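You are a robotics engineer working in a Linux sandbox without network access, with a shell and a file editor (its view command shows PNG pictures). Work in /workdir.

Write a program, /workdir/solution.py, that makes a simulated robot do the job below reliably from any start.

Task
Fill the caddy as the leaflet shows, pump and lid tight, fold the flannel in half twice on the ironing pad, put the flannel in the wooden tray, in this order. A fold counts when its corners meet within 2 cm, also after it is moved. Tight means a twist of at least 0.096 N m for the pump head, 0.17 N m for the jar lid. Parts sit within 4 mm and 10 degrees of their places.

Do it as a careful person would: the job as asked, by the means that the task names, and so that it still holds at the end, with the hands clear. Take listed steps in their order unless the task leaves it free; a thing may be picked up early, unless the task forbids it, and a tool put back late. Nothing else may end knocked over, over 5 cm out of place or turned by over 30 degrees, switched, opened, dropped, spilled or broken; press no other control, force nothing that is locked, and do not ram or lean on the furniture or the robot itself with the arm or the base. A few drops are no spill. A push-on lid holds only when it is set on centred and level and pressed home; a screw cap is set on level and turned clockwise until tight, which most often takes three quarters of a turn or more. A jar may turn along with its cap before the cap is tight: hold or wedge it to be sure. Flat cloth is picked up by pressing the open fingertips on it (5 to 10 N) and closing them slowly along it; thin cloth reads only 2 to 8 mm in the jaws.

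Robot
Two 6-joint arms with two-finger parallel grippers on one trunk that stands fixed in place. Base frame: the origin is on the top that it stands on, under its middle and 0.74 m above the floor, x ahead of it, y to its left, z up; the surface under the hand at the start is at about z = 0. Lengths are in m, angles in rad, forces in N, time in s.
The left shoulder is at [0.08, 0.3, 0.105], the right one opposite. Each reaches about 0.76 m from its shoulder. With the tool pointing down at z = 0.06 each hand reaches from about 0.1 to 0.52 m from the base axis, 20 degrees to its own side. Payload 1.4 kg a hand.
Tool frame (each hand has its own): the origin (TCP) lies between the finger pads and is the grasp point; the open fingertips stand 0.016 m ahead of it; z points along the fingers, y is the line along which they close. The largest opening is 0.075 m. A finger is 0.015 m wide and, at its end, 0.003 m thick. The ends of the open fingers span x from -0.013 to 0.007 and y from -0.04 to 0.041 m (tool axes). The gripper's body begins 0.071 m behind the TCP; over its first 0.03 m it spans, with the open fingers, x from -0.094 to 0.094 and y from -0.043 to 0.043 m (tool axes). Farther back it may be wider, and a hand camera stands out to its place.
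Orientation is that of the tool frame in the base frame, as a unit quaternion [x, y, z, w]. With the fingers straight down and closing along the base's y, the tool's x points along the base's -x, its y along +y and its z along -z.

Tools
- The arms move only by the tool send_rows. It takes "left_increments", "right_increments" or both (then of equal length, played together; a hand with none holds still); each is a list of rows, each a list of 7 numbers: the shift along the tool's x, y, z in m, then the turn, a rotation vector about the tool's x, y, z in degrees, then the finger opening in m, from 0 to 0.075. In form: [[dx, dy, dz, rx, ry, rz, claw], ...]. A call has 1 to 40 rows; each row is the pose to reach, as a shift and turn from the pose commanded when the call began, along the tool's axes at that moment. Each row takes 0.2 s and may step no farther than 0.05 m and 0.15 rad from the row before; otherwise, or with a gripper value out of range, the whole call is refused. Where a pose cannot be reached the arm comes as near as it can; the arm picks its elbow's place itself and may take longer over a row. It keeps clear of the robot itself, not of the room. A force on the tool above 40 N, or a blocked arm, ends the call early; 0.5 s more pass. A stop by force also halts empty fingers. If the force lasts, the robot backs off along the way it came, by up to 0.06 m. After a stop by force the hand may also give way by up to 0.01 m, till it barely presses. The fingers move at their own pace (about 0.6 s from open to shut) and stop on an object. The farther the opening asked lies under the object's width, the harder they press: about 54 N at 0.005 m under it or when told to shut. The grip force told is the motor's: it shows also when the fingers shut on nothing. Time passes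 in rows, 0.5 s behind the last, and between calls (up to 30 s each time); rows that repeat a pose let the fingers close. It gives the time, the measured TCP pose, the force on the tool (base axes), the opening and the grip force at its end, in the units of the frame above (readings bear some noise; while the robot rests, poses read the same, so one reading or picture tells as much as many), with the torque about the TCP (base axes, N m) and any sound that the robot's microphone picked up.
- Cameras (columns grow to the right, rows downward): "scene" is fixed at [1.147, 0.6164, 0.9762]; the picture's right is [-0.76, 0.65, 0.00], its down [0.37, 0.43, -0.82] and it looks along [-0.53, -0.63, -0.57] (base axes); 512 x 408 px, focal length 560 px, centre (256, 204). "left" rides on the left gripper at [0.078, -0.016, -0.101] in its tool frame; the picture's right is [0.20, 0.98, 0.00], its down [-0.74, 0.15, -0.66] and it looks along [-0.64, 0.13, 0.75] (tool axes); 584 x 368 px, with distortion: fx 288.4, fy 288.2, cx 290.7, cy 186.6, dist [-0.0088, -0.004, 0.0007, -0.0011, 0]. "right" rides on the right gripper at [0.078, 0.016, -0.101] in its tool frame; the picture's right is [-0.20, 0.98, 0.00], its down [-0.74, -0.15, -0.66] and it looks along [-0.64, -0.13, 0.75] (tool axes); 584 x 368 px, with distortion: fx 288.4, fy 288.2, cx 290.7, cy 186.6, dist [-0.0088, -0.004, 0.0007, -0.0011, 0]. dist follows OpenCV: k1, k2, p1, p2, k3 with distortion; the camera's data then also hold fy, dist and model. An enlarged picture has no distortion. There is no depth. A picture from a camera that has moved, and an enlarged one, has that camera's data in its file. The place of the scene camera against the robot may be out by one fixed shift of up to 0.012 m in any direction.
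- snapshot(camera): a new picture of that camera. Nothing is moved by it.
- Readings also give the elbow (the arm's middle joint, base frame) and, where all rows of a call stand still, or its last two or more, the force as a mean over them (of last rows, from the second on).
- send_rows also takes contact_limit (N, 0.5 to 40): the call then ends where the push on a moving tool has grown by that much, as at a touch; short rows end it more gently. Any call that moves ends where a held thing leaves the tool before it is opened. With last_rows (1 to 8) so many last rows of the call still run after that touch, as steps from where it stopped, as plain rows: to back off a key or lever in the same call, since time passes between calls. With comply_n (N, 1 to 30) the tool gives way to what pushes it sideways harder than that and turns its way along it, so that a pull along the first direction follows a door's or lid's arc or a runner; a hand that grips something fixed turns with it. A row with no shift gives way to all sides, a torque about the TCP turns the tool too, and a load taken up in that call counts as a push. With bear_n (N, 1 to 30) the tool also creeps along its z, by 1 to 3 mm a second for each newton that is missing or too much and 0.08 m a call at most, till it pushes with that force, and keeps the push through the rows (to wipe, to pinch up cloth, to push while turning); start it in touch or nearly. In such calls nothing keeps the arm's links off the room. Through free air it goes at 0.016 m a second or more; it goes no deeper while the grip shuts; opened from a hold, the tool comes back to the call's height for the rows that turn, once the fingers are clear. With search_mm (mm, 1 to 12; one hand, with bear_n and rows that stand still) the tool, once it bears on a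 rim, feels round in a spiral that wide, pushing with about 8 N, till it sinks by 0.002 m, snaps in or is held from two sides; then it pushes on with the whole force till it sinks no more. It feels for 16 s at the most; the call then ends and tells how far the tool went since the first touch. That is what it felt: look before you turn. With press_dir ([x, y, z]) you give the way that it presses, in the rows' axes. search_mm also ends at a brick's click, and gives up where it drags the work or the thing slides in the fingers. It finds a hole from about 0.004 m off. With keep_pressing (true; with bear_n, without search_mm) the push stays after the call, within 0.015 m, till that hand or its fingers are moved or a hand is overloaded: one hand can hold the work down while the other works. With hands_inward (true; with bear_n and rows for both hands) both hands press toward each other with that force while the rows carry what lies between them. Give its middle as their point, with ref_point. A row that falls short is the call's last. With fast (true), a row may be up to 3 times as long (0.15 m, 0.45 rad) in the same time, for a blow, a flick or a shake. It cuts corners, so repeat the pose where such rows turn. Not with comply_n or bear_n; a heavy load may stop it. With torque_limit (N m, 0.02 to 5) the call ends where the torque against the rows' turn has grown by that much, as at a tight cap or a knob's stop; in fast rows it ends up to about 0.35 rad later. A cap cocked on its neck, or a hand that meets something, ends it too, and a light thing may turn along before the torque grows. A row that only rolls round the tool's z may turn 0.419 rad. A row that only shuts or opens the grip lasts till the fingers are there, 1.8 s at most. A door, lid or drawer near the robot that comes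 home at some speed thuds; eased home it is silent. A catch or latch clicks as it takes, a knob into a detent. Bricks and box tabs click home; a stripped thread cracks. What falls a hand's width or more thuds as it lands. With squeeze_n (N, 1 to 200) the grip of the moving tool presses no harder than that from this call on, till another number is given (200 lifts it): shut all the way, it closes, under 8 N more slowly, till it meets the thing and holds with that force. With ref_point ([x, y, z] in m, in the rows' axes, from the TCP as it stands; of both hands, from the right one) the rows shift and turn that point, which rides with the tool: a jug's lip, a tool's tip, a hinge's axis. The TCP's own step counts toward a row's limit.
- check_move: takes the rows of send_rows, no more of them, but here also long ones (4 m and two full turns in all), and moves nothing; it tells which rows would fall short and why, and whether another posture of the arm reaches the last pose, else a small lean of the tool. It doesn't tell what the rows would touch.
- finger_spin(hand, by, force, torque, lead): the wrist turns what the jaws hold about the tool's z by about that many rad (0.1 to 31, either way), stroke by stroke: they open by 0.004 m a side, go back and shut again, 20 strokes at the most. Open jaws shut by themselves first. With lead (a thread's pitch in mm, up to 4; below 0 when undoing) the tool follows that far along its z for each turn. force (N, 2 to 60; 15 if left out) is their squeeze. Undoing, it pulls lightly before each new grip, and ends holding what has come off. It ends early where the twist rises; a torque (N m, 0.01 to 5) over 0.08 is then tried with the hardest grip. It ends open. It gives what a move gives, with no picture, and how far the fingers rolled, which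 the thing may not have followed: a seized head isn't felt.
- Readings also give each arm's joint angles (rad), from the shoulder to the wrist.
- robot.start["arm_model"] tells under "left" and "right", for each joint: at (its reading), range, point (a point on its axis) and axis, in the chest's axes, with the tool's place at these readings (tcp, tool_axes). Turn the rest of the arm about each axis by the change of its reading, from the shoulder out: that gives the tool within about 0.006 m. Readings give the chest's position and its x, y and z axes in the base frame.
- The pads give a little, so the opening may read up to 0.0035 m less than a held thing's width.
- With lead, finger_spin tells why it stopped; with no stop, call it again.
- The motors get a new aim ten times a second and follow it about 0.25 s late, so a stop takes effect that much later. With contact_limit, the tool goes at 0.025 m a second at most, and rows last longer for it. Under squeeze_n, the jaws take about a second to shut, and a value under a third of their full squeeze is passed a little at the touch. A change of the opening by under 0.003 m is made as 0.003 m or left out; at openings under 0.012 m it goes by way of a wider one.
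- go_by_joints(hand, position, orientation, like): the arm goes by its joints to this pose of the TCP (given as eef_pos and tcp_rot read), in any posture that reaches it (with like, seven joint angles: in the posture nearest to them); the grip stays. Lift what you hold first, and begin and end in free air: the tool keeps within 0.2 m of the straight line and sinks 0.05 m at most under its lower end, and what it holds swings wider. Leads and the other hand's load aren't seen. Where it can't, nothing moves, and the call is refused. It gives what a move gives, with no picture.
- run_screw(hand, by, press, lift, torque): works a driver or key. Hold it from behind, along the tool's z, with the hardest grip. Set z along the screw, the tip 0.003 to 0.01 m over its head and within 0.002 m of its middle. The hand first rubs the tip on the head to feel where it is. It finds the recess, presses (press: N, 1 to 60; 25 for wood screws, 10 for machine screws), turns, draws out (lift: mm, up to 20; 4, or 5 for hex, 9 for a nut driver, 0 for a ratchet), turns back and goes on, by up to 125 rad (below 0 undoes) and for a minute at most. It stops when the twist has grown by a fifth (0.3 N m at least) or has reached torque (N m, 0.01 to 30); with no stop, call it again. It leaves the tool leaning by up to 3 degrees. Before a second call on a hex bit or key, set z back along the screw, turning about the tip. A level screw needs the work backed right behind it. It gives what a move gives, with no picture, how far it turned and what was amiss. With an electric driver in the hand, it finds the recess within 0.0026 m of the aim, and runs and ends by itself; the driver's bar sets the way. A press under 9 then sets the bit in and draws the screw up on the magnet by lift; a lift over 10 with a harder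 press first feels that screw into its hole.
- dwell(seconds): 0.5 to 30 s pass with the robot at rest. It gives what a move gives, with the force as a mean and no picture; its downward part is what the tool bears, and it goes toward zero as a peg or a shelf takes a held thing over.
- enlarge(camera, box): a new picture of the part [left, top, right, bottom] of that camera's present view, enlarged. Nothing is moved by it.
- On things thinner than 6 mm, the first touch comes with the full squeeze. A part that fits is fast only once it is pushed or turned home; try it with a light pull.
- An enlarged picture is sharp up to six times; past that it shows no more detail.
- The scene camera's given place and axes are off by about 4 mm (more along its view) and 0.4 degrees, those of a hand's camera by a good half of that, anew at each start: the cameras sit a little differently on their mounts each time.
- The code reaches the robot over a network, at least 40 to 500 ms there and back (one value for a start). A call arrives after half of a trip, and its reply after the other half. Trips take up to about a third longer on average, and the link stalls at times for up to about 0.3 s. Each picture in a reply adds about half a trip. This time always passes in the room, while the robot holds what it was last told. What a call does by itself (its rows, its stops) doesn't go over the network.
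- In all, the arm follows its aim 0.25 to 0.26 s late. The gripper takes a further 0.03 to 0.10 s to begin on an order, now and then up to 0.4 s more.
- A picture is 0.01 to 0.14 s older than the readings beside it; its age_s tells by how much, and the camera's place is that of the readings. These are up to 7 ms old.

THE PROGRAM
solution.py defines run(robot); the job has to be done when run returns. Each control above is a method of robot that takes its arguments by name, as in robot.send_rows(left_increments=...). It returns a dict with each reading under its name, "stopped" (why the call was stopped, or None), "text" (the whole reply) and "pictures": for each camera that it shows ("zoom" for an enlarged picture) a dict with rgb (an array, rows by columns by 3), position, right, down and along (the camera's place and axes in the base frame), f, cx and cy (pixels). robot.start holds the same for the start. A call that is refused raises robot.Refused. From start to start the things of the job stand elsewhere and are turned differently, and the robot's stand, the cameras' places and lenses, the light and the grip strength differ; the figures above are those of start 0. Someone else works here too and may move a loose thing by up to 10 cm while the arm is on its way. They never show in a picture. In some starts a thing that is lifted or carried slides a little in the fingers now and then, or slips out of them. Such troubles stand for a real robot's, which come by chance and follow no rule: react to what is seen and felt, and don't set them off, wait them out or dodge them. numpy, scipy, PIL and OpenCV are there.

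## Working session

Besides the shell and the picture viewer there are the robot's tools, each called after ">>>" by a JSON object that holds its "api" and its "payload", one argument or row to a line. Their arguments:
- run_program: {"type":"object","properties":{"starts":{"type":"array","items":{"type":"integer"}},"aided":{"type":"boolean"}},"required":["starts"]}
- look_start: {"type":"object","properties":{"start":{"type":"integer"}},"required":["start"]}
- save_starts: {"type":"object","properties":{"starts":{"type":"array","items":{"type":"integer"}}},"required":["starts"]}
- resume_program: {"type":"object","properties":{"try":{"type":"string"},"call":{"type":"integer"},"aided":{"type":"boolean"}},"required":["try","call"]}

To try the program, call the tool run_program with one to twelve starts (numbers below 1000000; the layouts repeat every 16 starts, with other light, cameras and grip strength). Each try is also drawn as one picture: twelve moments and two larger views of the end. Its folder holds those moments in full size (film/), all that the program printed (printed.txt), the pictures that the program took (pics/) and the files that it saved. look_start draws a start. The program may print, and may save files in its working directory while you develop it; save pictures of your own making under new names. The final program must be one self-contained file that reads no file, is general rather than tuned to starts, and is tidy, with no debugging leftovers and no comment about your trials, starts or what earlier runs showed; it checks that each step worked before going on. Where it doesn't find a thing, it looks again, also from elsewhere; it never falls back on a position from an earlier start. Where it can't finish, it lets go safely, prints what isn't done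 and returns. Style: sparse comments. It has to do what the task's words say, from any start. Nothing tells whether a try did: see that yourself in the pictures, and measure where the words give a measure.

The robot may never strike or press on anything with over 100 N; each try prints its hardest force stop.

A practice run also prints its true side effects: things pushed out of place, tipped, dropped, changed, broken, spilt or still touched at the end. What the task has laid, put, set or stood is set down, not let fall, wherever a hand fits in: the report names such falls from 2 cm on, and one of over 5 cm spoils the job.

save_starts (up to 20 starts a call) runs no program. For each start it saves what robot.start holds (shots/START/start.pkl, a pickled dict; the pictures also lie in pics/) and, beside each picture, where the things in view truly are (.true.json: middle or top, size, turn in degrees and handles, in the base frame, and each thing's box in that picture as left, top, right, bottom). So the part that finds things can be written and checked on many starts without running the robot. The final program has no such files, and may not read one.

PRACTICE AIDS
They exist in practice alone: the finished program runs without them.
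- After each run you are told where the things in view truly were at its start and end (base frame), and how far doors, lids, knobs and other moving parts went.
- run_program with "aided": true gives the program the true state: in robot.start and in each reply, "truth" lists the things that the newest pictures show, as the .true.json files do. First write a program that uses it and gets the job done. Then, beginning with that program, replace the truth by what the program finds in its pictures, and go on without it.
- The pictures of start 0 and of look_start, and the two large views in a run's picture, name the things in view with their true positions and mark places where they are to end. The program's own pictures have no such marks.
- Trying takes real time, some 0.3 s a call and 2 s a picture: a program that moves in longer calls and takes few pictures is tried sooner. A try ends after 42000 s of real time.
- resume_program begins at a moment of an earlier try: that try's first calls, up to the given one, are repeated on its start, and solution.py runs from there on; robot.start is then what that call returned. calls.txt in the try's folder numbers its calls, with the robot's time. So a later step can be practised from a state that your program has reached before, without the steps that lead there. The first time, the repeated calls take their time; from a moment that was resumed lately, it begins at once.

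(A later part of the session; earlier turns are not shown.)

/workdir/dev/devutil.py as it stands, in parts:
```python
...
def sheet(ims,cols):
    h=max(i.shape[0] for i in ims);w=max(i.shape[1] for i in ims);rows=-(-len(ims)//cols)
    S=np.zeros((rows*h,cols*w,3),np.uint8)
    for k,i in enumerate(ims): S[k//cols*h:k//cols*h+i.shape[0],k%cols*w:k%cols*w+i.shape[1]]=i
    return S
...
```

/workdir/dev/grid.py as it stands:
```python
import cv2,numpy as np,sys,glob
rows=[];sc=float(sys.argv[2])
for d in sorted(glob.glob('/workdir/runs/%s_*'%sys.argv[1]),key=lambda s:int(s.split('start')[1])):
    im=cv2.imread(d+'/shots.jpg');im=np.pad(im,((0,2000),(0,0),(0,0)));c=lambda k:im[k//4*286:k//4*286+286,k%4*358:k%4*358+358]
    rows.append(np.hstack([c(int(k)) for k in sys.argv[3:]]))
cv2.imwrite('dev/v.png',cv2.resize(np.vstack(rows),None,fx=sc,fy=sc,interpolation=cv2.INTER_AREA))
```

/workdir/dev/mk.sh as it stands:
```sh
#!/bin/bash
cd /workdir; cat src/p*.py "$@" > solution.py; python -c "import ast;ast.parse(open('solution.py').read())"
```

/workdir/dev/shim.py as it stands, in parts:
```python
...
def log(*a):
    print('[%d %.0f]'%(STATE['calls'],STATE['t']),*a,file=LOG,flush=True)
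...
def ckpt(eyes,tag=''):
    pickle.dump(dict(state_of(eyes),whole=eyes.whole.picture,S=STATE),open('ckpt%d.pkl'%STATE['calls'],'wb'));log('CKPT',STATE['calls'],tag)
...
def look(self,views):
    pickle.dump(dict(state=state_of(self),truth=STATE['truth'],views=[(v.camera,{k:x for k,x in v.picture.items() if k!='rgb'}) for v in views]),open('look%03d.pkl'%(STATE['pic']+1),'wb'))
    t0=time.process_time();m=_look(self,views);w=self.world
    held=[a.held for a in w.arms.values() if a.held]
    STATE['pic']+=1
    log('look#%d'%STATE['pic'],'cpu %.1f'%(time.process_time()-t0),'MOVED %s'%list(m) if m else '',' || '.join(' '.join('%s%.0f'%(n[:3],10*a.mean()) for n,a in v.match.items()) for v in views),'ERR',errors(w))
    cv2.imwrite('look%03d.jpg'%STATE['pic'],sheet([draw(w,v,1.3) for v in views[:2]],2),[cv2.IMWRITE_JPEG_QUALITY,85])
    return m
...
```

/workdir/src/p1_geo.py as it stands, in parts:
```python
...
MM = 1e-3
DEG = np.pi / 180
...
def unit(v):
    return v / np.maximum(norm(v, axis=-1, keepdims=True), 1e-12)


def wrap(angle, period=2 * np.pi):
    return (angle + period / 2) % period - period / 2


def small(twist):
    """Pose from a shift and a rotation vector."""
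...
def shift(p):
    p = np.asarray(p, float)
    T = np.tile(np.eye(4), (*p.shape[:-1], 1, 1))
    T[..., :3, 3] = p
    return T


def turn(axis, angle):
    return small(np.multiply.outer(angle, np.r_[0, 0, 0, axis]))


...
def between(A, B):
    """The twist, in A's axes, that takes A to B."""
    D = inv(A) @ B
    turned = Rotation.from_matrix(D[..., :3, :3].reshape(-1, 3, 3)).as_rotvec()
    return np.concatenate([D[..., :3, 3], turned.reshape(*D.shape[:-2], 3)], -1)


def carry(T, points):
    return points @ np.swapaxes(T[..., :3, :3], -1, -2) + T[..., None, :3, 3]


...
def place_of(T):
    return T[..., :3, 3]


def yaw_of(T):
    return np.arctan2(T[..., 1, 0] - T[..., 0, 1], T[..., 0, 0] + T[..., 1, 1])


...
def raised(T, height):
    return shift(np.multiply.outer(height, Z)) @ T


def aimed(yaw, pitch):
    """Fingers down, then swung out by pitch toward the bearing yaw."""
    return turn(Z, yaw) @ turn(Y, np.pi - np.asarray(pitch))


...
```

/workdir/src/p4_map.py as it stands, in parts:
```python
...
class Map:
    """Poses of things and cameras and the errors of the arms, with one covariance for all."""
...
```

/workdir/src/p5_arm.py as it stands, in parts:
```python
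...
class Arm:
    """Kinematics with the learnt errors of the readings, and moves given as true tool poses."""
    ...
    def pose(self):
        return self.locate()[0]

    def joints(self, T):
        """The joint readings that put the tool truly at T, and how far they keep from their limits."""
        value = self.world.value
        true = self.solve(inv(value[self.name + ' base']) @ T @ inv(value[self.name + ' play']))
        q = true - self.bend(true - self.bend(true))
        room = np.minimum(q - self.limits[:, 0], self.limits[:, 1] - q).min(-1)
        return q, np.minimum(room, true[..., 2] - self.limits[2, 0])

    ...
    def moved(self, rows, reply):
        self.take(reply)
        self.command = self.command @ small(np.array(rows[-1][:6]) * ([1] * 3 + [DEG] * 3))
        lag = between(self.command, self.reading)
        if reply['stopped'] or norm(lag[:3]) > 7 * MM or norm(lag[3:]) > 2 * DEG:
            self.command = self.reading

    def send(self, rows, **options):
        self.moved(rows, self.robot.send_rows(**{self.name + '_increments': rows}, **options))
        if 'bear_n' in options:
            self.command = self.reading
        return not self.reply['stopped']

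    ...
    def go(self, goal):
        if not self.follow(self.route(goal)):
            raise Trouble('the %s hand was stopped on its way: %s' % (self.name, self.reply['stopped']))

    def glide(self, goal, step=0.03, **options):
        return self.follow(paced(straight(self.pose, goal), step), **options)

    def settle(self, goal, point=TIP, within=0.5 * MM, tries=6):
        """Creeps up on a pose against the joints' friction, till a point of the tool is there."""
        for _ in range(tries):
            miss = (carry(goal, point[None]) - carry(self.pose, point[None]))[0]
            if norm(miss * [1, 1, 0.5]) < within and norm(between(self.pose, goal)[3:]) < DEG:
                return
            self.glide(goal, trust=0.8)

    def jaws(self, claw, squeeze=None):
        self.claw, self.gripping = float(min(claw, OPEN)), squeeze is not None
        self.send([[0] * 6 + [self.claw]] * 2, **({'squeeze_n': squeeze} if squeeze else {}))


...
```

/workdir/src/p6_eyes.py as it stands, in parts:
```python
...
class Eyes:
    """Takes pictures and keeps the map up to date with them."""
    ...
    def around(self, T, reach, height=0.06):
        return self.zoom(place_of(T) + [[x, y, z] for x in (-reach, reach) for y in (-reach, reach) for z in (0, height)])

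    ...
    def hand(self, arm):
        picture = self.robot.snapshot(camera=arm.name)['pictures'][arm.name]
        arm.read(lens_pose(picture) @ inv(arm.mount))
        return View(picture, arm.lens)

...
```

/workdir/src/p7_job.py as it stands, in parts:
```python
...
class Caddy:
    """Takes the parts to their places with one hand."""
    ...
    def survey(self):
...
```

```bash
cd /workdir && sed -n '1,16p' runs/015_start4/log.txt | cut -c1-230; head -8 runs/015_start4/printed.txt; grep -n "def arc" -A5 solution.py
```

```text
[2 7]    send_rows 18 {} r p[ 432.8 -381.3   81.2] F[-5.9  1.1 -2. ] M[ 0.04 -0.06  0.09] w60.0 g0  
[4 7] look#1 cpu 1.8  hol5 tea2 sha7 res10 soa10 pad10 cad9 lea10 blo7 fin10 || jar3 hol4 tea6 sha5 dis5 res6 soa5 pad8 tra6 cad3 ERR 
[5 12]    send_rows 7 {} r p[ 432.9 -382.7   49.8] F[-0.3 -0.6  1.6] M[0. 0. 0.] w60.0 g0  
[6 13]    send_rows 1 {} r p[ 431.6 -382.2   46.3] F[0.8 0.2 0.2] M[ 0.02 -0.04  0.  ] w60.0 g0  
[7 16]    send_rows 8 {'bear_n': 7, 'press_dir': [0.02, 0.05, 1.0], 'squeeze_n': 40} r p[ 433.  -382.7   38.7] F[ 2.3 -1.1  7.3] M[-0.01  0.26  0.01] w60.0 g0  
[8 20]    send_rows 4 {'bear_n': 7, 'press_dir': [0.02, 0.05, 1.0]} r p[ 418.3 -381.9   43. ] F[-4.  -0.6  8. ] M[ 0.02  0.   -0.01] w5.4 g35  
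[9 25]    send_rows 23 {} l p[ 431.4 -122.    80.1] F[-0.9  0.2 -0.2] M[ 0.03  0.04 -0.02] w60.0 g0  
[11 25] look#2 cpu 2.7 MOVED ['jar', 'holder'] sha5 dis8 soa8 pad9 cad6 lea10 fin10 || jar7 hol8 tea7 sha5 dis5 res6 soa5 pad8 tra5 cad4 ERR jar[13 -9  0] holder[10 -8  0]
[12 31]    send_rows 7 {} l p[ 429.3 -128.3   45.1] F[ 5.2 -3.3  1. ] M[ 0.    0.04 -0.05] w60.0 g0  
[13 32]    send_rows 1 {} l p[ 430.  -128.9   46.3] F[ 1.9 -1.1  1.1] M[0.03 0.02 0.04] w60.0 g0  
[14 35]    send_rows 8 {'bear_n': 7, 'press_dir': [0.56, 0.05, 0.82], 'squeeze_n': 40} l p[ 430.1 -129.2   43.4] F[-0.8  0.6  4.5] M[ 0.1   0.09 -0.05] w60.0 g0  
[15 38]    send_rows 4 {'bear_n': 7, 'press_dir': [0.58, 0.04, 0.82]} l p[ 426.  -135.9   44. ] F[0.  0.3 8.5] M[-0.08  0.01 -0.05] w5.1 g35  
[17 44]    send_rows 20 {} l p[ 281.5 -135.9   53.6] F[ 6.9 -1.4 10.6] M[-0.08 -0.1   0.07] w5.1 g36 r p[ 290.7 -367.7   43.5] F[ 3.4  7.5 21.5] M[ 0.21 -0.11 -0.01] w5.4 g36  
[18 45]    send_rows 3 {} l p[ 268.3 -135.5   52.1] F[ 3.3 -0.8  9.2] M[ 0.08 -0.22  0.  ] w39.9 g0 r p[ 277.9 -369.3   46.9] F[ 1.8  9.2 21.3] M[ 0.13 -0.43  0.19] w39.9 g0  
[19 47]    send_rows 5 {} l p[ 243.5 -128.6   82.8] F[ 4.4 -5.2  1.5] M[ 0.03 -0.04 -0.06] w39.9 g0 r p[ 255.6 -374.4   78.3] F[-0.5  0.5 -2.9] M[-0.01 -0.03  0.03] w40.5 g0  
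[20 52]    send_rows 19 {} l p[250.4 293.4 132.8] F[ 2.3 -0.2  1.7] M[-0.03 -0.02 -0.02] w39.9 g0  
right z 26 [-15.   1.   4.] w 5.4
left z 30 [-4. -7.  1.] w 5.1
pinched V4 [[418,-397,32],[428,-135,34],[196,-116,25],[193,-397,25]] top 0.049 0.92
held [0.058 0.05 ] [ 0.014 -0.006]
tips [ 0.2889 -0.3779  0.0355] [ 0.2807 -0.1393  0.0378] 0.0054 0.0051
fold1 [[229,-388,31],[224,-136,33],[194,-118,25],[192,-397,25]] top 0.047 0.59
right z 29 [-1. -1. -1.] w 8.1
pinch2 [[229,-378,31],[225,-144,38],[205,-114,25],[190,-387,25]] top 0.052 0.54
1495:def arc(A,B,h,n=20):
1496-    a,b=carry(A,END[None])[0],carry(B,END[None])[0];t=np.linspace(0,1,n+1)[1:];s=t*.6+.4*(1-np.cos(np.pi*t))/2
1497-    T=A@small(np.outer(s,between(A,B)))
1498-    p=a+np.outer(s,b-a)+np.outer(h*(.5*np.sin(np.pi*s)+.5*(1-abs(2*s-1))),Z)
1499-    return shift(p-carry(T,END[None])[:,0])@T
1500-def quick(robot):
```

```bash
cd /workdir && cat > dev/xc.py <<'E'
END=np.array([-1,0,16])*MM
SHOTS=[];W={}
def ctool(p,yaw,lean=0,pitch=0): return shift(p)@turn(Z,yaw*DEG)@turn(X,lean*DEG)@aimed(0,pitch*DEG)@shift(-END)
def to_map():
    w=W['w'];t=W['pad'];T=shift(np.r_[t['top'][:2],0]);P=w['pad']
    return shift(place_of(P)*[1,1,0])@turn(Z,wrap(yaw_of(P)-t['yaw']*DEG,np.pi/2))@inv(T)
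def corners(): return carry(to_map(),np.array(STATE['truth']['flannel']['own_corners']))
def keep(rgb,tag):
    im=cv2.resize(rgb[:,:,::-1],(358,286),interpolation=cv2.INTER_AREA);cv2.putText(im,tag,(3,14),0,0.5,(0,0,255),1);SHOTS.append(im)
    cv2.imwrite('shots.jpg',sheet(SHOTS,4))
def I(x): return str((np.array(x)*1000).round().astype(int).tolist()).replace(' ','')
def shot(eyes,tag,c=None,r=.17,h=.1):
    keep(eyes.around(eyes.world['pad'] if c is None else shift(c),r,h).rgb,tag);f=STATE['truth']['flannel']
    log('@',tag,I(corners()),'top',f['top_z'],f['lies_open'])
def hshot(eyes,arm,tag):
    keep(eyes.hand(arm).rgb[:,60:520],tag)
def play(arms,paths,trust=.3,**o):
    rows=[a.rows(p,trust) for a,p in zip(arms,paths)]
    r=arms[0].robot.send_rows(**{a.name+'_increments':x for a,x in zip(arms,rows)},**o)
    for a,x in zip(arms,rows): a.moved(x,r)
    return not r['stopped']
def tip(arm): return carry(arm.pose,END[None])[0]
def quick(robot):
    world=Map();eyes=Eyes(robot,world);R,L=Arm(robot,'right',world),Arm(robot,'left',world)
    W.update(w=world,pad=STATE['truth']['ironing pad'])
    Caddy(world,eyes,R).survey()
    return world,eyes,R,L
def least_pitch(arm,p,yaw,lean=0,room=.3):
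    for pitch in range(0,46,2):
        for s in (1,-1):
            if arm.joints(ctool(p,yaw,lean,s*pitch))[1]>room: return s*pitch
    return 45
def reach(arm,T,room=.15):
    p=carry(T,END[None])[0];ax=unit(np.cross(p-arm.foot,Z))
    C=shift(p)@turn(ax,np.arange(0,50,.5)*DEG)@shift(-p)@T;r=arm.joints(C)[1]
    return C[np.argmax(np.minimum(r,room))]
def posed(T,p): return shift(p-carry(T,END[None])[0])@T
def leaned(T,d,a): return turn(np.cross(d,Z),a*DEG)@T
def yaw_for(arm,p,d):
    b=np.arctan2(*(p-arm.foot)[1::-1]);yaw=wrap(np.arctan2(d[1],d[0])-np.pi/2-b,np.pi)+b
    if abs(d[0])>.8: yaw=wrap(yaw+np.pi/2,np.pi)-np.pi/2
    return yaw/DEG
def pinch(eyes,arm,p,d,w,force=7,lean=0,need=1.5):
    yaw=yaw_for(arm,p,d);s=np.sign(turn(Z,yaw*DEG)[:3,1]@d)
    for k in range(3):
        T=ctool(p,yaw,s*lean,least_pitch(arm,p,yaw,s*lean))
        arm.claw=w;arm.gripping=False
        if not k: arm.go(raised(T,.04));eyes.look([eyes.hand(arm),eyes.around(eyes.world['pad'],.19)])
        arm.glide(raised(T,.007),8*MM);arm.settle(raised(T,.006),END,.7*MM,2)
        pd=lambda:(-arm.command[2,:3]).tolist()
        arm.send([[0]*6+[w]]*8,bear_n=force,press_dir=pd(),squeeze_n=40)
        a=tip(arm);arm.claw=0;arm.gripping=True;slope=arm.pose[2,1]*w*s
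        for j in range(5):
            if arm.send([[0]*7]*2,bear_n=force,press_dir=pd()): break
        log('@',arm.name,'at',I(a-p),'slope',I(slope),'drift',I(tip(arm)-a),'w %.1f'%(arm.width*1000))
        if arm.width>need*MM: return
        arm.jaws(w);arm.glide(raised(arm.pose,.025));arm.command=arm.reading
def through(arms,goals,step=.015):
    "goals: per arm list of poses"
    paths=[[] for a in arms];prev=[a.pose for a in arms]
    for G in zip(*goals):
        n=max(int(max(norm(carry(g,END[None])-carry(p,END[None]))/step,norm(between(p,g)[3:])/.07))+1 for p,g in zip(prev,G))
        for a,P,p,g in zip(arms,paths,prev,G):
            e0,e1=carry(p,END[None])[0],carry(g,END[None])[0]
            P+=[reach(a,posed(p@small(t*between(p,g)),e0+t*(e1-e0))) for t in np.linspace(0,1,n+1)[1:]]
        prev=G
    return play(arms,paths)
def lift(arms,h=.035):
    through(arms,[[raised(a.pose,h)] for a in arms],.012)
    for a in arms: a.command=a.reading
def drop(arms,d,w=.035):
    for a in arms: a.claw=w;a.gripping=False
    play(arms,[[a.pose]*3 for a in arms])
    through(arms,[[shift(-.03*a.pose[:3,2]+.01*Z)@a.pose,shift(-.03*a.pose[:3,2]+.05*Z)@a.pose] for a in arms],.012)
def variant(): return {324:0,297:1,319:2,293:3,310:4,309:5,305:6,294:7}[int(round(STATE['truth']['flannel']['centre'][0]*1000))]
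def spreadof(u):
    c=corners();v=np.cross(Z,u);return I([[(k-c[3])@u,(k-c[3])@v,k[2]-.025] for k in c[:3]])
E
cat > dev/x3.py <<'E'
def experiment(robot):
    world,eyes,R,L=quick(robot);V=variant();shot(eyes,'start')
    c=corners();c[:,2]=.026
    u=unit(c[0]-c[3]+c[1]-c[2]);v=np.cross(Z,u);inset=(.025,.045)[V%2];lean=(35,35,20,20,35,35)[V];w=(.06,.06,.06,.06,.07,.07)[V]
    pinch(eyes,R,(c[0]+c[3])/2+inset*v,u,w);pinch(eyes,L,(c[1]+c[2])/2-inset*v,u,w);shot(eyes,'pinched V%d'%V)
    c=corners();log('@ asym',I([(c[0]+c[3]-2*tip(R))@u,(c[1]+c[2]-2*tip(L))@u]))
    A=(R,L);T0=[a.pose for a in A];p0=[tip(a)*[1,1,0] for a in A];lift(A)
    mid=(p0[0]+p0[1])/2;p0=[mid+v*((p-mid)@v) for p in p0]
    through(A,[[posed(T,p+.16*Z+s*.005*v),posed(T,p-.07*u+.16*Z+s*.004*v)] for T,p,s in zip(T0,p0,(1,-1))]);shot(eyes,'hang');log('@ hang',spreadof(u))
    through(A,[[posed(leaned(T,u,lean),p+.075*u+.042*Z+s*.002*v),posed(leaned(T,u,lean),p+.10*u+.036*Z+s*.002*v)] for T,p,s in zip(T0,p0,(1,-1))]);shot(eyes,'laid')
    drop(A,u);L.go(ctool([.25,.3,.12],0));shot(eyes,'fold1');ckpt(eyes)
    c=corners();log('@ FOLD1',I([[(c[i]-c[j])@u,(c[i]-c[j])@v] for i,j in((0,3),(1,2))]))
    c[:,2]=.031;v=unit(c[1]+c[2]-c[0]-c[3]);u=np.cross(v,Z)
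    pinch(eyes,R,c.mean(0)+.07*u,v,.07,9);shot(eyes,'pinch2');c=corners();log('@ asym',I([(c[0]+c[1]-2*tip(R))@v,(c[3]+c[2]-2*tip(R))@v]))
    A=(R,);T=R.pose;p=tip(R)*[1,1,0];lift(A)
    through(A,[[posed(T,p+.16*Z),posed(T,p-.07*v+.16*Z)]]);shot(eyes,'hang2');log('@ hang',spreadof(u))
    through(A,[[posed(leaned(T,v,lean),p+.075*v+.048*Z),posed(leaned(T,v,lean),p+.10*v+.042*Z)]])
    drop(A,v,.045);shot(eyes,'fold2');log('@ FOLD2',spreadof(u));ckpt(eyes)
    c=corners();p=c.mean(0)+.07*u+(.138-.032)*v;p[2]=.042
    pinch(eyes,R,p,-v,.075,10,7);shot(eyes,'pinch3');T=R.pose;p=tip(R);lift(A)
    tray=place_of(world['tray']);bear=np.arctan2(*(tray-p)[1::-1]);t=yaw_of(world['tray']);t=bear+wrap(t-bear,np.pi/2);f=turn(Z,t)[:3,0]
    T=leaned(turn(Z,wrap(t-np.arctan2(v[1],v[0])))@T,f,25)
    through(A,[[posed(T,tray-.09*f+.085*Z),posed(T,tray-.03*f+.06*Z),posed(T,tray+.01*f+.03*Z),posed(T,tray+.04*f+.025*Z)]]);shot(eyes,'in',tray,.12,.03)
    drop(A,f,.055);shot(eyes,'tray',tray,.12,.03);log('@ TRAY',spreadof(np.cross(f,Z)))
E
dev/mk.sh dev/devutil.py dev/shim.py dev/xc.py dev/x3.py
```

```text
(no output)
```

>>> {"api": "run_program", "payload": {
  "starts": [0,1,2,3,4,5],
  "aided": true
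}}

```text
start 0: the program ran to its end; ended at 123 s after 64 calls; force stops 0; side effects: none; picture: runs/016_start0/film.png
truly, at the start (base frame, m): dispenser bottle middle [0.331, -0.718, 0.049], turned 115.0 degrees; hand cream jar middle [0.336, -0.536, 0.021], turned 95.0 degrees; tealight holder middle [0.423, -0.653, 0.017], turned 89.0 degrees; red tealight middle [0.422, -0.572, 0.008], turned 62.0 degrees; amber glass shade middle [0.423, -0.491, 0.028], turned 89.0 degrees; soap dish middle [0.496, -0.669, 0.008], turned -173.0 degrees; slatted soap rest middle [0.335, -0.472, 0.008], turned 90.0 degrees; honey soap middle [0.495, -0.511, 0.011], turned 171.0 degrees; pump head middle [0.351, -0.62, 0.051], turned 95.0 degrees; jar lid middle [0.415, -0.771, 0.007], turned 91.0 degrees; flannel middle [0.324, -0.249, 0.025], its own corners [[0.48, -0.384, 0.026], [0.459, -0.103, 0.027], [0.176, -0.119, 0.025], [0.197, -0.4, 0.025]], 100% lying open; ironing pad top [0.325, -0.25, 0.022], turned 92.0 degrees; wooden tray top [0.231, 0.061, 0.005], turned 82.0 degrees; bamboo caddy middle [0.23, -0.615, 0.009], turned 90.0 degrees; caddy leaflet middle [0.059, -0.654, 0.133], turned 90.0 degrees; pump block middle [0.344, -0.621, 0.027], turned 95.0 degrees
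truly, at the end (base frame, m): dispenser bottle middle [0.331, -0.718, 0.049], turned 115.0 degrees; hand cream jar middle [0.336, -0.536, 0.021], turned 95.0 degrees; tealight holder middle [0.423, -0.653, 0.017], turned 89.0 degrees; red tealight middle [0.422, -0.572, 0.008], turned 62.0 degrees; amber glass shade middle [0.423, -0.491, 0.028], turned 89.0 degrees; soap dish middle [0.496, -0.669, 0.008], turned -173.0 degrees; slatted soap rest middle [0.335, -0.472, 0.008], turned 90.0 degrees; honey soap middle [0.495, -0.511, 0.011], turned 171.0 degrees; pump head middle [0.351, -0.62, 0.051], turned 95.0 degrees; jar lid middle [0.415, -0.771, 0.007], turned 91.0 degrees; flannel middle [0.221, 0.064, 0.021], its own corners [[0.166, 0.0, 0.016], [0.173, 0.002, 0.012], [0.192, -0.033, 0.009], [0.152, 0.011, 0.016]], 27% lying open; ironing pad top [0.325, -0.25, 0.022], turned 92.0 degrees; wooden tray top [0.231, 0.061, 0.005], turned 82.0 degrees; wooden tray middle [0.231, 0.061, 0.015], turned 82.0 degrees; ironing pad middle [0.325, -0.25, 0.011], turned 92.0 degrees

start 1: the program ran to its end; ended at 114 s after 65 calls; force stops 0; side effects: none; picture: runs/016_start1/film.png
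truly, at the start (base frame, m): dispenser bottle middle [0.283, -0.778, 0.049], turned 113.0 degrees; hand cream jar middle [0.275, -0.604, 0.021], turned 82.0 degrees; tealight holder middle [0.37, -0.695, 0.017], turned 90.0 degrees; red tealight middle [0.434, -0.636, 0.008], turned 73.0 degrees; amber glass shade middle [0.367, -0.556, 0.028], turned 75.0 degrees; soap dish middle [0.455, -0.785, 0.008], turned 179.0 degrees; slatted soap rest middle [0.285, -0.522, 0.008], turned 90.0 degrees; honey soap middle [0.448, -0.557, 0.011], turned -158.0 degrees; pump head middle [0.301, -0.697, 0.051], turned 98.0 degrees; jar lid middle [0.382, -0.774, 0.007], turned 91.0 degrees; flannel middle [0.297, -0.3, 0.025], its own corners [[0.462, -0.425, 0.026], [0.424, -0.146, 0.027], [0.142, -0.18, 0.025], [0.181, -0.459, 0.025]], 100% lying open; ironing pad top [0.299, -0.301, 0.022], turned 95.0 degrees; wooden tray top [0.23, 0.028, 0.005], turned 89.0 degrees; bamboo caddy middle [0.18, -0.665, 0.009], turned 90.0 degrees; caddy leaflet middle [-0.06, -0.607, 0.133], turned 81.0 degrees; pump block middle [0.295, -0.698, 0.027], turned 98.0 degrees
truly, at the end (base frame, m): dispenser bottle middle [0.283, -0.778, 0.049], turned 113.0 degrees; hand cream jar middle [0.275, -0.604, 0.021], turned 82.0 degrees; tealight holder middle [0.37, -0.695, 0.017], turned 90.0 degrees; red tealight middle [0.434, -0.636, 0.008], turned 73.0 degrees; amber glass shade middle [0.367, -0.556, 0.028], turned 75.0 degrees; soap dish middle [0.455, -0.785, 0.008], turned 179.0 degrees; slatted soap rest middle [0.285, -0.522, 0.008], turned 90.0 degrees; honey soap middle [0.448, -0.557, 0.011], turned -158.0 degrees; pump head middle [0.301, -0.697, 0.051], turned 98.0 degrees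; jar lid middle [0.382, -0.774, 0.007], turned 91.0 degrees; flannel middle [0.224, 0.045, 0.018], its own corners [[0.181, -0.02, 0.02], [0.191, -0.045, 0.016], [0.147, -0.033, 0.009], [0.171, -0.02, 0.022]], 32% lying open; ironing pad top [0.299, -0.301, 0.022], turned 95.0 degrees; wooden tray top [0.23, 0.028, 0.005], turned 89.0 degrees; wooden tray middle [0.23, 0.028, 0.015], turned 89.0 degrees; ironing pad middle [0.299, -0.301, 0.011], turned 95.0 degrees

start 2: the program ran to its end; ended at 124 s after 64 calls; force stops 0; side effects: none; picture: runs/016_start2/film.png
truly, at the start (base frame, m): dispenser bottle middle [0.325, -0.729, 0.049], turned 102.0 degrees; hand cream jar middle [0.349, -0.558, 0.021], turned 85.0 degrees; tealight holder middle [0.42, -0.645, 0.017], turned 90.0 degrees; red tealight middle [0.42, -0.585, 0.008], turned 90.0 degrees; amber glass shade middle [0.433, -0.519, 0.028], turned 72.0 degrees; soap dish middle [0.504, -0.678, 0.008], turned 171.0 degrees; slatted soap rest middle [0.344, -0.487, 0.008], turned 85.0 degrees; honey soap middle [0.51, -0.549, 0.011], turned -178.0 degrees; pump head middle [0.345, -0.637, 0.051], turned 105.0 degrees; jar lid middle [0.416, -0.758, 0.007], turned 69.0 degrees; flannel middle [0.319, -0.263, 0.025], its own corners [[0.473, -0.4, 0.026], [0.458, -0.119, 0.027], [0.174, -0.13, 0.025], [0.19, -0.411, 0.025]], 100% lying open; ironing pad top [0.321, -0.264, 0.022], turned 91.0 degrees; wooden tray top [0.23, 0.053, 0.005], turned 79.0 degrees; bamboo caddy middle [0.23, -0.615, 0.009], turned 90.0 degrees; pump block middle [0.339, -0.638, 0.027], turned 105.0 degrees; caddy leaflet middle [-0.012, -0.643, 0.133], turned 91.0 degrees
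truly, at the end (base frame, m): dispenser bottle middle [0.325, -0.729, 0.049], turned 102.0 degrees; hand cream jar middle [0.349, -0.558, 0.021], turned 85.0 degrees; tealight holder middle [0.42, -0.645, 0.017], turned 90.0 degrees; red tealight middle [0.42, -0.585, 0.008], turned 90.0 degrees; amber glass shade middle [0.433, -0.519, 0.028], turned 72.0 degrees; soap dish middle [0.504, -0.678, 0.008], turned 171.0 degrees; slatted soap rest middle [0.344, -0.487, 0.008], turned 85.0 degrees; honey soap middle [0.51, -0.549, 0.011], turned -178.0 degrees; pump head middle [0.345, -0.637, 0.051], turned 105.0 degrees; jar lid middle [0.416, -0.758, 0.007], turned 69.0 degrees; flannel middle [0.215, 0.059, 0.018], its own corners [[0.156, 0.008, 0.02], [0.139, -0.015, 0.015], [0.148, -0.019, 0.008], [0.148, 0.025, 0.025]], 29% lying open; ironing pad top [0.321, -0.264, 0.022], turned 91.0 degrees; wooden tray top [0.23, 0.053, 0.005], turned 79.0 degrees; wooden tray middle [0.23, 0.053, 0.015], turned 79.0 degrees; ironing pad middle [0.321, -0.264, 0.011], turned 91.0 degrees

start 3: the program ran to its end; ended at 109 s after 63 calls; force stops 0; side effects: none; picture: runs/016_start3/film.png
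truly, at the start (base frame, m): dispenser bottle middle [0.351, -0.719, 0.049], turned 86.0 degrees; hand cream jar middle [0.326, -0.539, 0.021], turned 94.0 degrees; tealight holder middle [0.42, -0.645, 0.017], turned 90.0 degrees; red tealight middle [0.42, -0.585, 0.008], turned 90.0 degrees; amber glass shade middle [0.429, -0.517, 0.028], turned 86.0 degrees; soap dish middle [0.497, -0.669, 0.008], turned 178.0 degrees; slatted soap rest middle [0.345, -0.467, 0.008], turned 88.0 degrees; honey soap middle [0.505, -0.552, 0.011], turned 168.0 degrees; pump head middle [0.342, -0.618, 0.051], turned 81.0 degrees; jar lid middle [0.448, -0.753, 0.007], turned 89.0 degrees; flannel middle [0.293, -0.262, 0.025], its own corners [[0.444, -0.402, 0.026], [0.434, -0.121, 0.027], [0.15, -0.127, 0.025], [0.16, -0.408, 0.025]], 100% lying open; ironing pad top [0.294, -0.263, 0.022], turned 90.0 degrees; wooden tray top [0.255, 0.064, 0.005], turned 81.0 degrees; bamboo caddy middle [0.23, -0.615, 0.009], turned 90.0 degrees; pump block middle [0.336, -0.617, 0.027], turned 81.0 degrees; caddy leaflet middle [-0.015, -0.64, 0.133], turned 81.0 degrees
truly, at the end (base frame, m): dispenser bottle middle [0.351, -0.719, 0.049], turned 86.0 degrees; hand cream jar middle [0.326, -0.539, 0.021], turned 94.0 degrees; tealight holder middle [0.42, -0.645, 0.017], turned 90.0 degrees; red tealight middle [0.42, -0.585, 0.008], turned 90.0 degrees; amber glass shade middle [0.429, -0.517, 0.028], turned 86.0 degrees; soap dish middle [0.497, -0.669, 0.008], turned 178.0 degrees; slatted soap rest middle [0.345, -0.467, 0.008], turned 88.0 degrees; honey soap middle [0.505, -0.552, 0.011], turned 168.0 degrees; pump head middle [0.342, -0.618, 0.051], turned 81.0 degrees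; jar lid middle [0.448, -0.753, 0.007], turned 89.0 degrees; flannel middle [0.259, 0.059, 0.017], its own corners [[0.224, -0.033, 0.036], [0.212, 0.001, 0.009], [0.186, 0.025, 0.009], [0.199, -0.027, 0.032]], 32% lying open; ironing pad top [0.294, -0.263, 0.022], turned 90.0 degrees; wooden tray top [0.255, 0.064, 0.005], turned 81.0 degrees; wooden tray middle [0.255, 0.064, 0.015], turned 81.0 degrees; ironing pad middle [0.294, -0.263, 0.011], turned 90.0 degrees

start 4: the program ran to its end; ended at 130 s after 63 calls; force stops 0; side effects: none; picture: runs/016_start4/film.png
truly, at the start (base frame, m): dispenser bottle middle [0.33, -0.739, 0.049], turned 98.0 degrees; hand cream jar middle [0.321, -0.55, 0.021], turned 84.0 degrees; tealight holder middle [0.414, -0.646, 0.017], turned 94.0 degrees; red tealight middle [0.411, -0.562, 0.008], turned 96.0 degrees; amber glass shade middle [0.42, -0.48, 0.028], turned 79.0 degrees; soap dish middle [0.501, -0.695, 0.008], turned 161.0 degrees; slatted soap rest middle [0.335, -0.472, 0.008], turned 90.0 degrees; honey soap middle [0.505, -0.492, 0.011], turned -162.0 degrees; pump head middle [0.339, -0.631, 0.051], turned 87.0 degrees; jar lid middle [0.413, -0.769, 0.007], turned 82.0 degrees; flannel middle [0.31, -0.254, 0.025], its own corners [[0.457, -0.399, 0.026], [0.455, -0.118, 0.027], [0.172, -0.114, 0.025], [0.173, -0.396, 0.025]], 100% lying open; ironing pad top [0.311, -0.255, 0.022], turned 88.0 degrees; wooden tray top [0.363, 0.072, 0.005], turned 78.0 degrees; bamboo caddy middle [0.23, -0.615, 0.009], turned 90.0 degrees; caddy leaflet middle [0.022, -0.671, 0.133], turned 99.0 degrees; pump block middle [0.333, -0.63, 0.027], turned 87.0 degrees
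truly, at the end (base frame, m): dispenser bottle middle [0.33, -0.739, 0.049], turned 98.0 degrees; hand cream jar middle [0.321, -0.55, 0.021], turned 84.0 degrees; tealight holder middle [0.414, -0.646, 0.017], turned 94.0 degrees; red tealight middle [0.411, -0.562, 0.008], turned 96.0 degrees; amber glass shade middle [0.42, -0.48, 0.028], turned 79.0 degrees; soap dish middle [0.501, -0.695, 0.008], turned 161.0 degrees; slatted soap rest middle [0.335, -0.472, 0.008], turned 90.0 degrees; honey soap middle [0.505, -0.492, 0.011], turned -162.0 degrees; pump head middle [0.339, -0.631, 0.051], turned 87.0 degrees; jar lid middle [0.413, -0.769, 0.007], turned 82.0 degrees; flannel middle [0.33, 0.071, 0.021], its own corners [[0.313, -0.018, 0.024], [0.313, -0.012, 0.008], [0.287, -0.007, 0.009], [0.26, -0.001, 0.008]], 28% lying open; ironing pad top [0.311, -0.255, 0.022], turned 88.0 degrees; wooden tray top [0.363, 0.072, 0.005], turned 78.0 degrees; wooden tray middle [0.363, 0.072, 0.015], turned 78.0 degrees; ironing pad middle [0.311, -0.255, 0.011], turned 88.0 degrees

start 5: the program ran to its end; ended at 131 s after 65 calls; force stops 0; side effects: none; picture: runs/016_start5/film.png
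truly, at the start (base frame, m): dispenser bottle middle [0.344, -0.704, 0.049], turned 110.0 degrees; hand cream jar middle [0.33, -0.542, 0.021], turned 86.0 degrees; tealight holder middle [0.422, -0.648, 0.017], turned 89.0 degrees; red tealight middle [0.437, -0.567, 0.008], turned 52.0 degrees; amber glass shade middle [0.429, -0.47, 0.028], turned 73.0 degrees; soap dish middle [0.502, -0.695, 0.008], turned -170.0 degrees; slatted soap rest middle [0.338, -0.457, 0.008], turned 84.0 degrees; honey soap middle [0.513, -0.497, 0.011], turned 167.0 degrees; pump head middle [0.348, -0.619, 0.051], turned 93.0 degrees; jar lid middle [0.423, -0.746, 0.007], turned 97.0 degrees; flannel middle [0.309, -0.246, 0.025], its own corners [[0.465, -0.381, 0.026], [0.446, -0.101, 0.027], [0.162, -0.115, 0.025], [0.181, -0.396, 0.025]], 100% lying open; ironing pad top [0.31, -0.247, 0.022], turned 91.0 degrees; wooden tray top [0.295, 0.084, 0.005], turned 77.0 degrees; bamboo caddy middle [0.23, -0.615, 0.009], turned 90.0 degrees; pump block middle [0.342, -0.619, 0.027], turned 93.0 degrees; caddy leaflet middle [0.002, -0.656, 0.133], turned 100.0 degrees
truly, at the end (base frame, m): dispenser bottle middle [0.344, -0.704, 0.049], turned 110.0 degrees; hand cream jar middle [0.33, -0.542, 0.021], turned 86.0 degrees; tealight holder middle [0.422, -0.648, 0.017], turned 89.0 degrees; red tealight middle [0.437, -0.567, 0.008], turned 52.0 degrees; amber glass shade middle [0.429, -0.47, 0.028], turned 73.0 degrees; soap dish middle [0.502, -0.695, 0.008], turned -170.0 degrees; slatted soap rest middle [0.338, -0.457, 0.008], turned 84.0 degrees; honey soap middle [0.513, -0.497, 0.011], turned 167.0 degrees; pump head middle [0.348, -0.619, 0.051], turned 93.0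 degrees; jar lid middle [0.423, -0.746, 0.007], turned 97.0 degrees; flannel middle [0.284, 0.1, 0.016], its own corners [[0.241, 0.021, 0.011], [0.226, 0.03, 0.008], [0.192, 0.061, 0.01], [0.207, 0.039, 0.013]], 31% lying open; ironing pad top [0.31, -0.247, 0.022], turned 91.0 degrees; wooden tray top [0.295, 0.084, 0.005], turned 77.0 degrees; wooden tray middle [0.295, 0.084, 0.015], turned 77.0 degrees; ironing pad middle [0.31, -0.247, 0.011], turned 91.0 degrees
```

```bash
cd /workdir; for d in runs/016*; do echo $d; grep -E "@ (right|left|asym|hang \[\[[^]]*\],[^]]*\],[^]]*\]\]$|FOLD|TRAY)|stopped|reach|Error" $d/log.txt | sed -E 's/^\[[0-9 ]*\] (@ )?//; s/send_rows.*(stopped in|hand out of)/\1/' | cut -c1-150 | tr '\n' ';'; echo; done; python dev/grid.py 016 0.65 2 4 5 6 7 10
```

```text
runs/016_start0
right at [0,0,0] slope 0 drift [2,2,0] w 4.3;left at [1,1,8] slope 0 drift [2,-5,-1] w 4.3;asym [2,-12];hang [[30,-5,14],[6,274,0],[-7,278,0]];FOLD1 [[12,-6],[8,-4]];right at [1,0,-3] slope 0 drift [0,-1,-1] w 13.3;asym [-7,5];hang [[11,45,0],[5,66,0],[-10,65,0]];FOLD2 [[13,-6,0],[17,4,0],[2,17,0]];right at [1,0,-6] slope 9 drift [-1,3,-2] w 13.0;TRAY [[15,-9,-9],[22,-6,-13],[46,-38,-16]];
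runs/016_start1
right at [-1,0,-2] slope 0 drift [0,2,-1] w 4.2;left at [0,0,4] slope 0 drift [2,-7,1] w 5.9;asym [7,-10];hang [[10,-8,13],[11,221,1],[12,256,15]];FOLD1 [[16,-3],[-5,-47]];right at [0,-1,-4] slope 0 drift [0,-2,-1] w 12.7;asym [-29,22];hang [[9,17,21],[10,66,0],[-15,64,1]];FOLD2 [[17,-6,10],[28,-26,0],[-3,-12,0]];right at [1,0,-14] slope 9 drift [0,-11,0] w 20.0;TRAY [[10,0,-5],[21,-24,-9],[-24,-14,-16]];
runs/016_start2
right at [0,0,1] slope 0 drift [0,2,-1] w 4.2;left at [-1,-1,3] slope 0 drift [-2,-4,-1] w 3.9;asym [3,14];hang [[23,-23,16],[70,252,0],[10,274,16]];FOLD1 [[9,-21],[5,-28]];right at [0,-1,-3] slope 0 drift [0,-1,0] w 13.8;asym [-5,31];hang [[-4,20,5],[-19,87,0],[-14,91,3]];FOLD2 [[7,-12,11],[-4,-29,0],[0,-10,0]];right at [5,2,-12] slope 8 drift [-1,-11,0] w 17.2;TRAY [[11,-15,-5],[-2,-41,-10],[8,-43,-17]];
runs/016_start3
right at [0,0,1] slope 0 drift [2,1,-1] w 4.3;left at [0,-1,2] slope 0 drift [-1,-4,4] w 5.3;asym [-5,-2];hang [[20,-8,5],[59,265,19],[31,272,25]];FOLD1 [[10,-8],[16,-8]];right at [0,0,-1] slope 0 drift [0,0,0] w 13.0;asym [-1,16];hang [[10,-6,0],[13,16,21],[-3,20,20]];FOLD2 [[9,-6,0],[14,34,11],[-4,41,4]];right at [0,-2,-13] slope 9 drift [-4,-14,3] w 12.4;TRAY [[26,-2,11],[8,30,-16],[-21,49,-16]];
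runs/016_start4
right at [-1,0,0] slope 0 drift [2,2,1] w 5.7;left at [-1,-1,0] slope 0 drift [2,-5,0] w 6.6;asym [-22,8];hang [[90,-5,79],[34,256,21],[31,276,19]];FOLD1 [[41,-20],[15,-22]];right at [0,0,-3] slope 0 drift [0,-2,0] w 12.6;asym [-15,20];hang [[45,49,0],[32,86,0],[6,101,0]];FOLD2 [[40,-16,8],[34,20,0],[6,31,0]];right at [1,2,-10] slope 9 drift [-1,-5,0] w 20.7;TRAY [[55,-5,-1],[54,1,-17],[28,0,-16]];
runs/016_start5
right at [2,0,0] slope 1 drift [-3,2,0] w 4.7;left at [-1,0,-3] slope 1 drift [3,-4,-1] w 5.6;asym [-1,21];hang [[17,-22,55],[32,253,25],[11,277,28]];FOLD1 [[33,-22],[13,-21]];right at [0,0,-3] slope 0 drift [0,-1,-1] w 12.7;asym [-8,24];hang [[42,37,0],[25,49,0],[-7,42,0]];FOLD2 [[37,-5,0],[22,5,0],[-11,23,0]];right at [-1,3,-10] slope 9 drift [-2,-6,0] w 18.9;TRAY [[37,-10,-14],[20,-5,-17],[-19,18,-15]];
```

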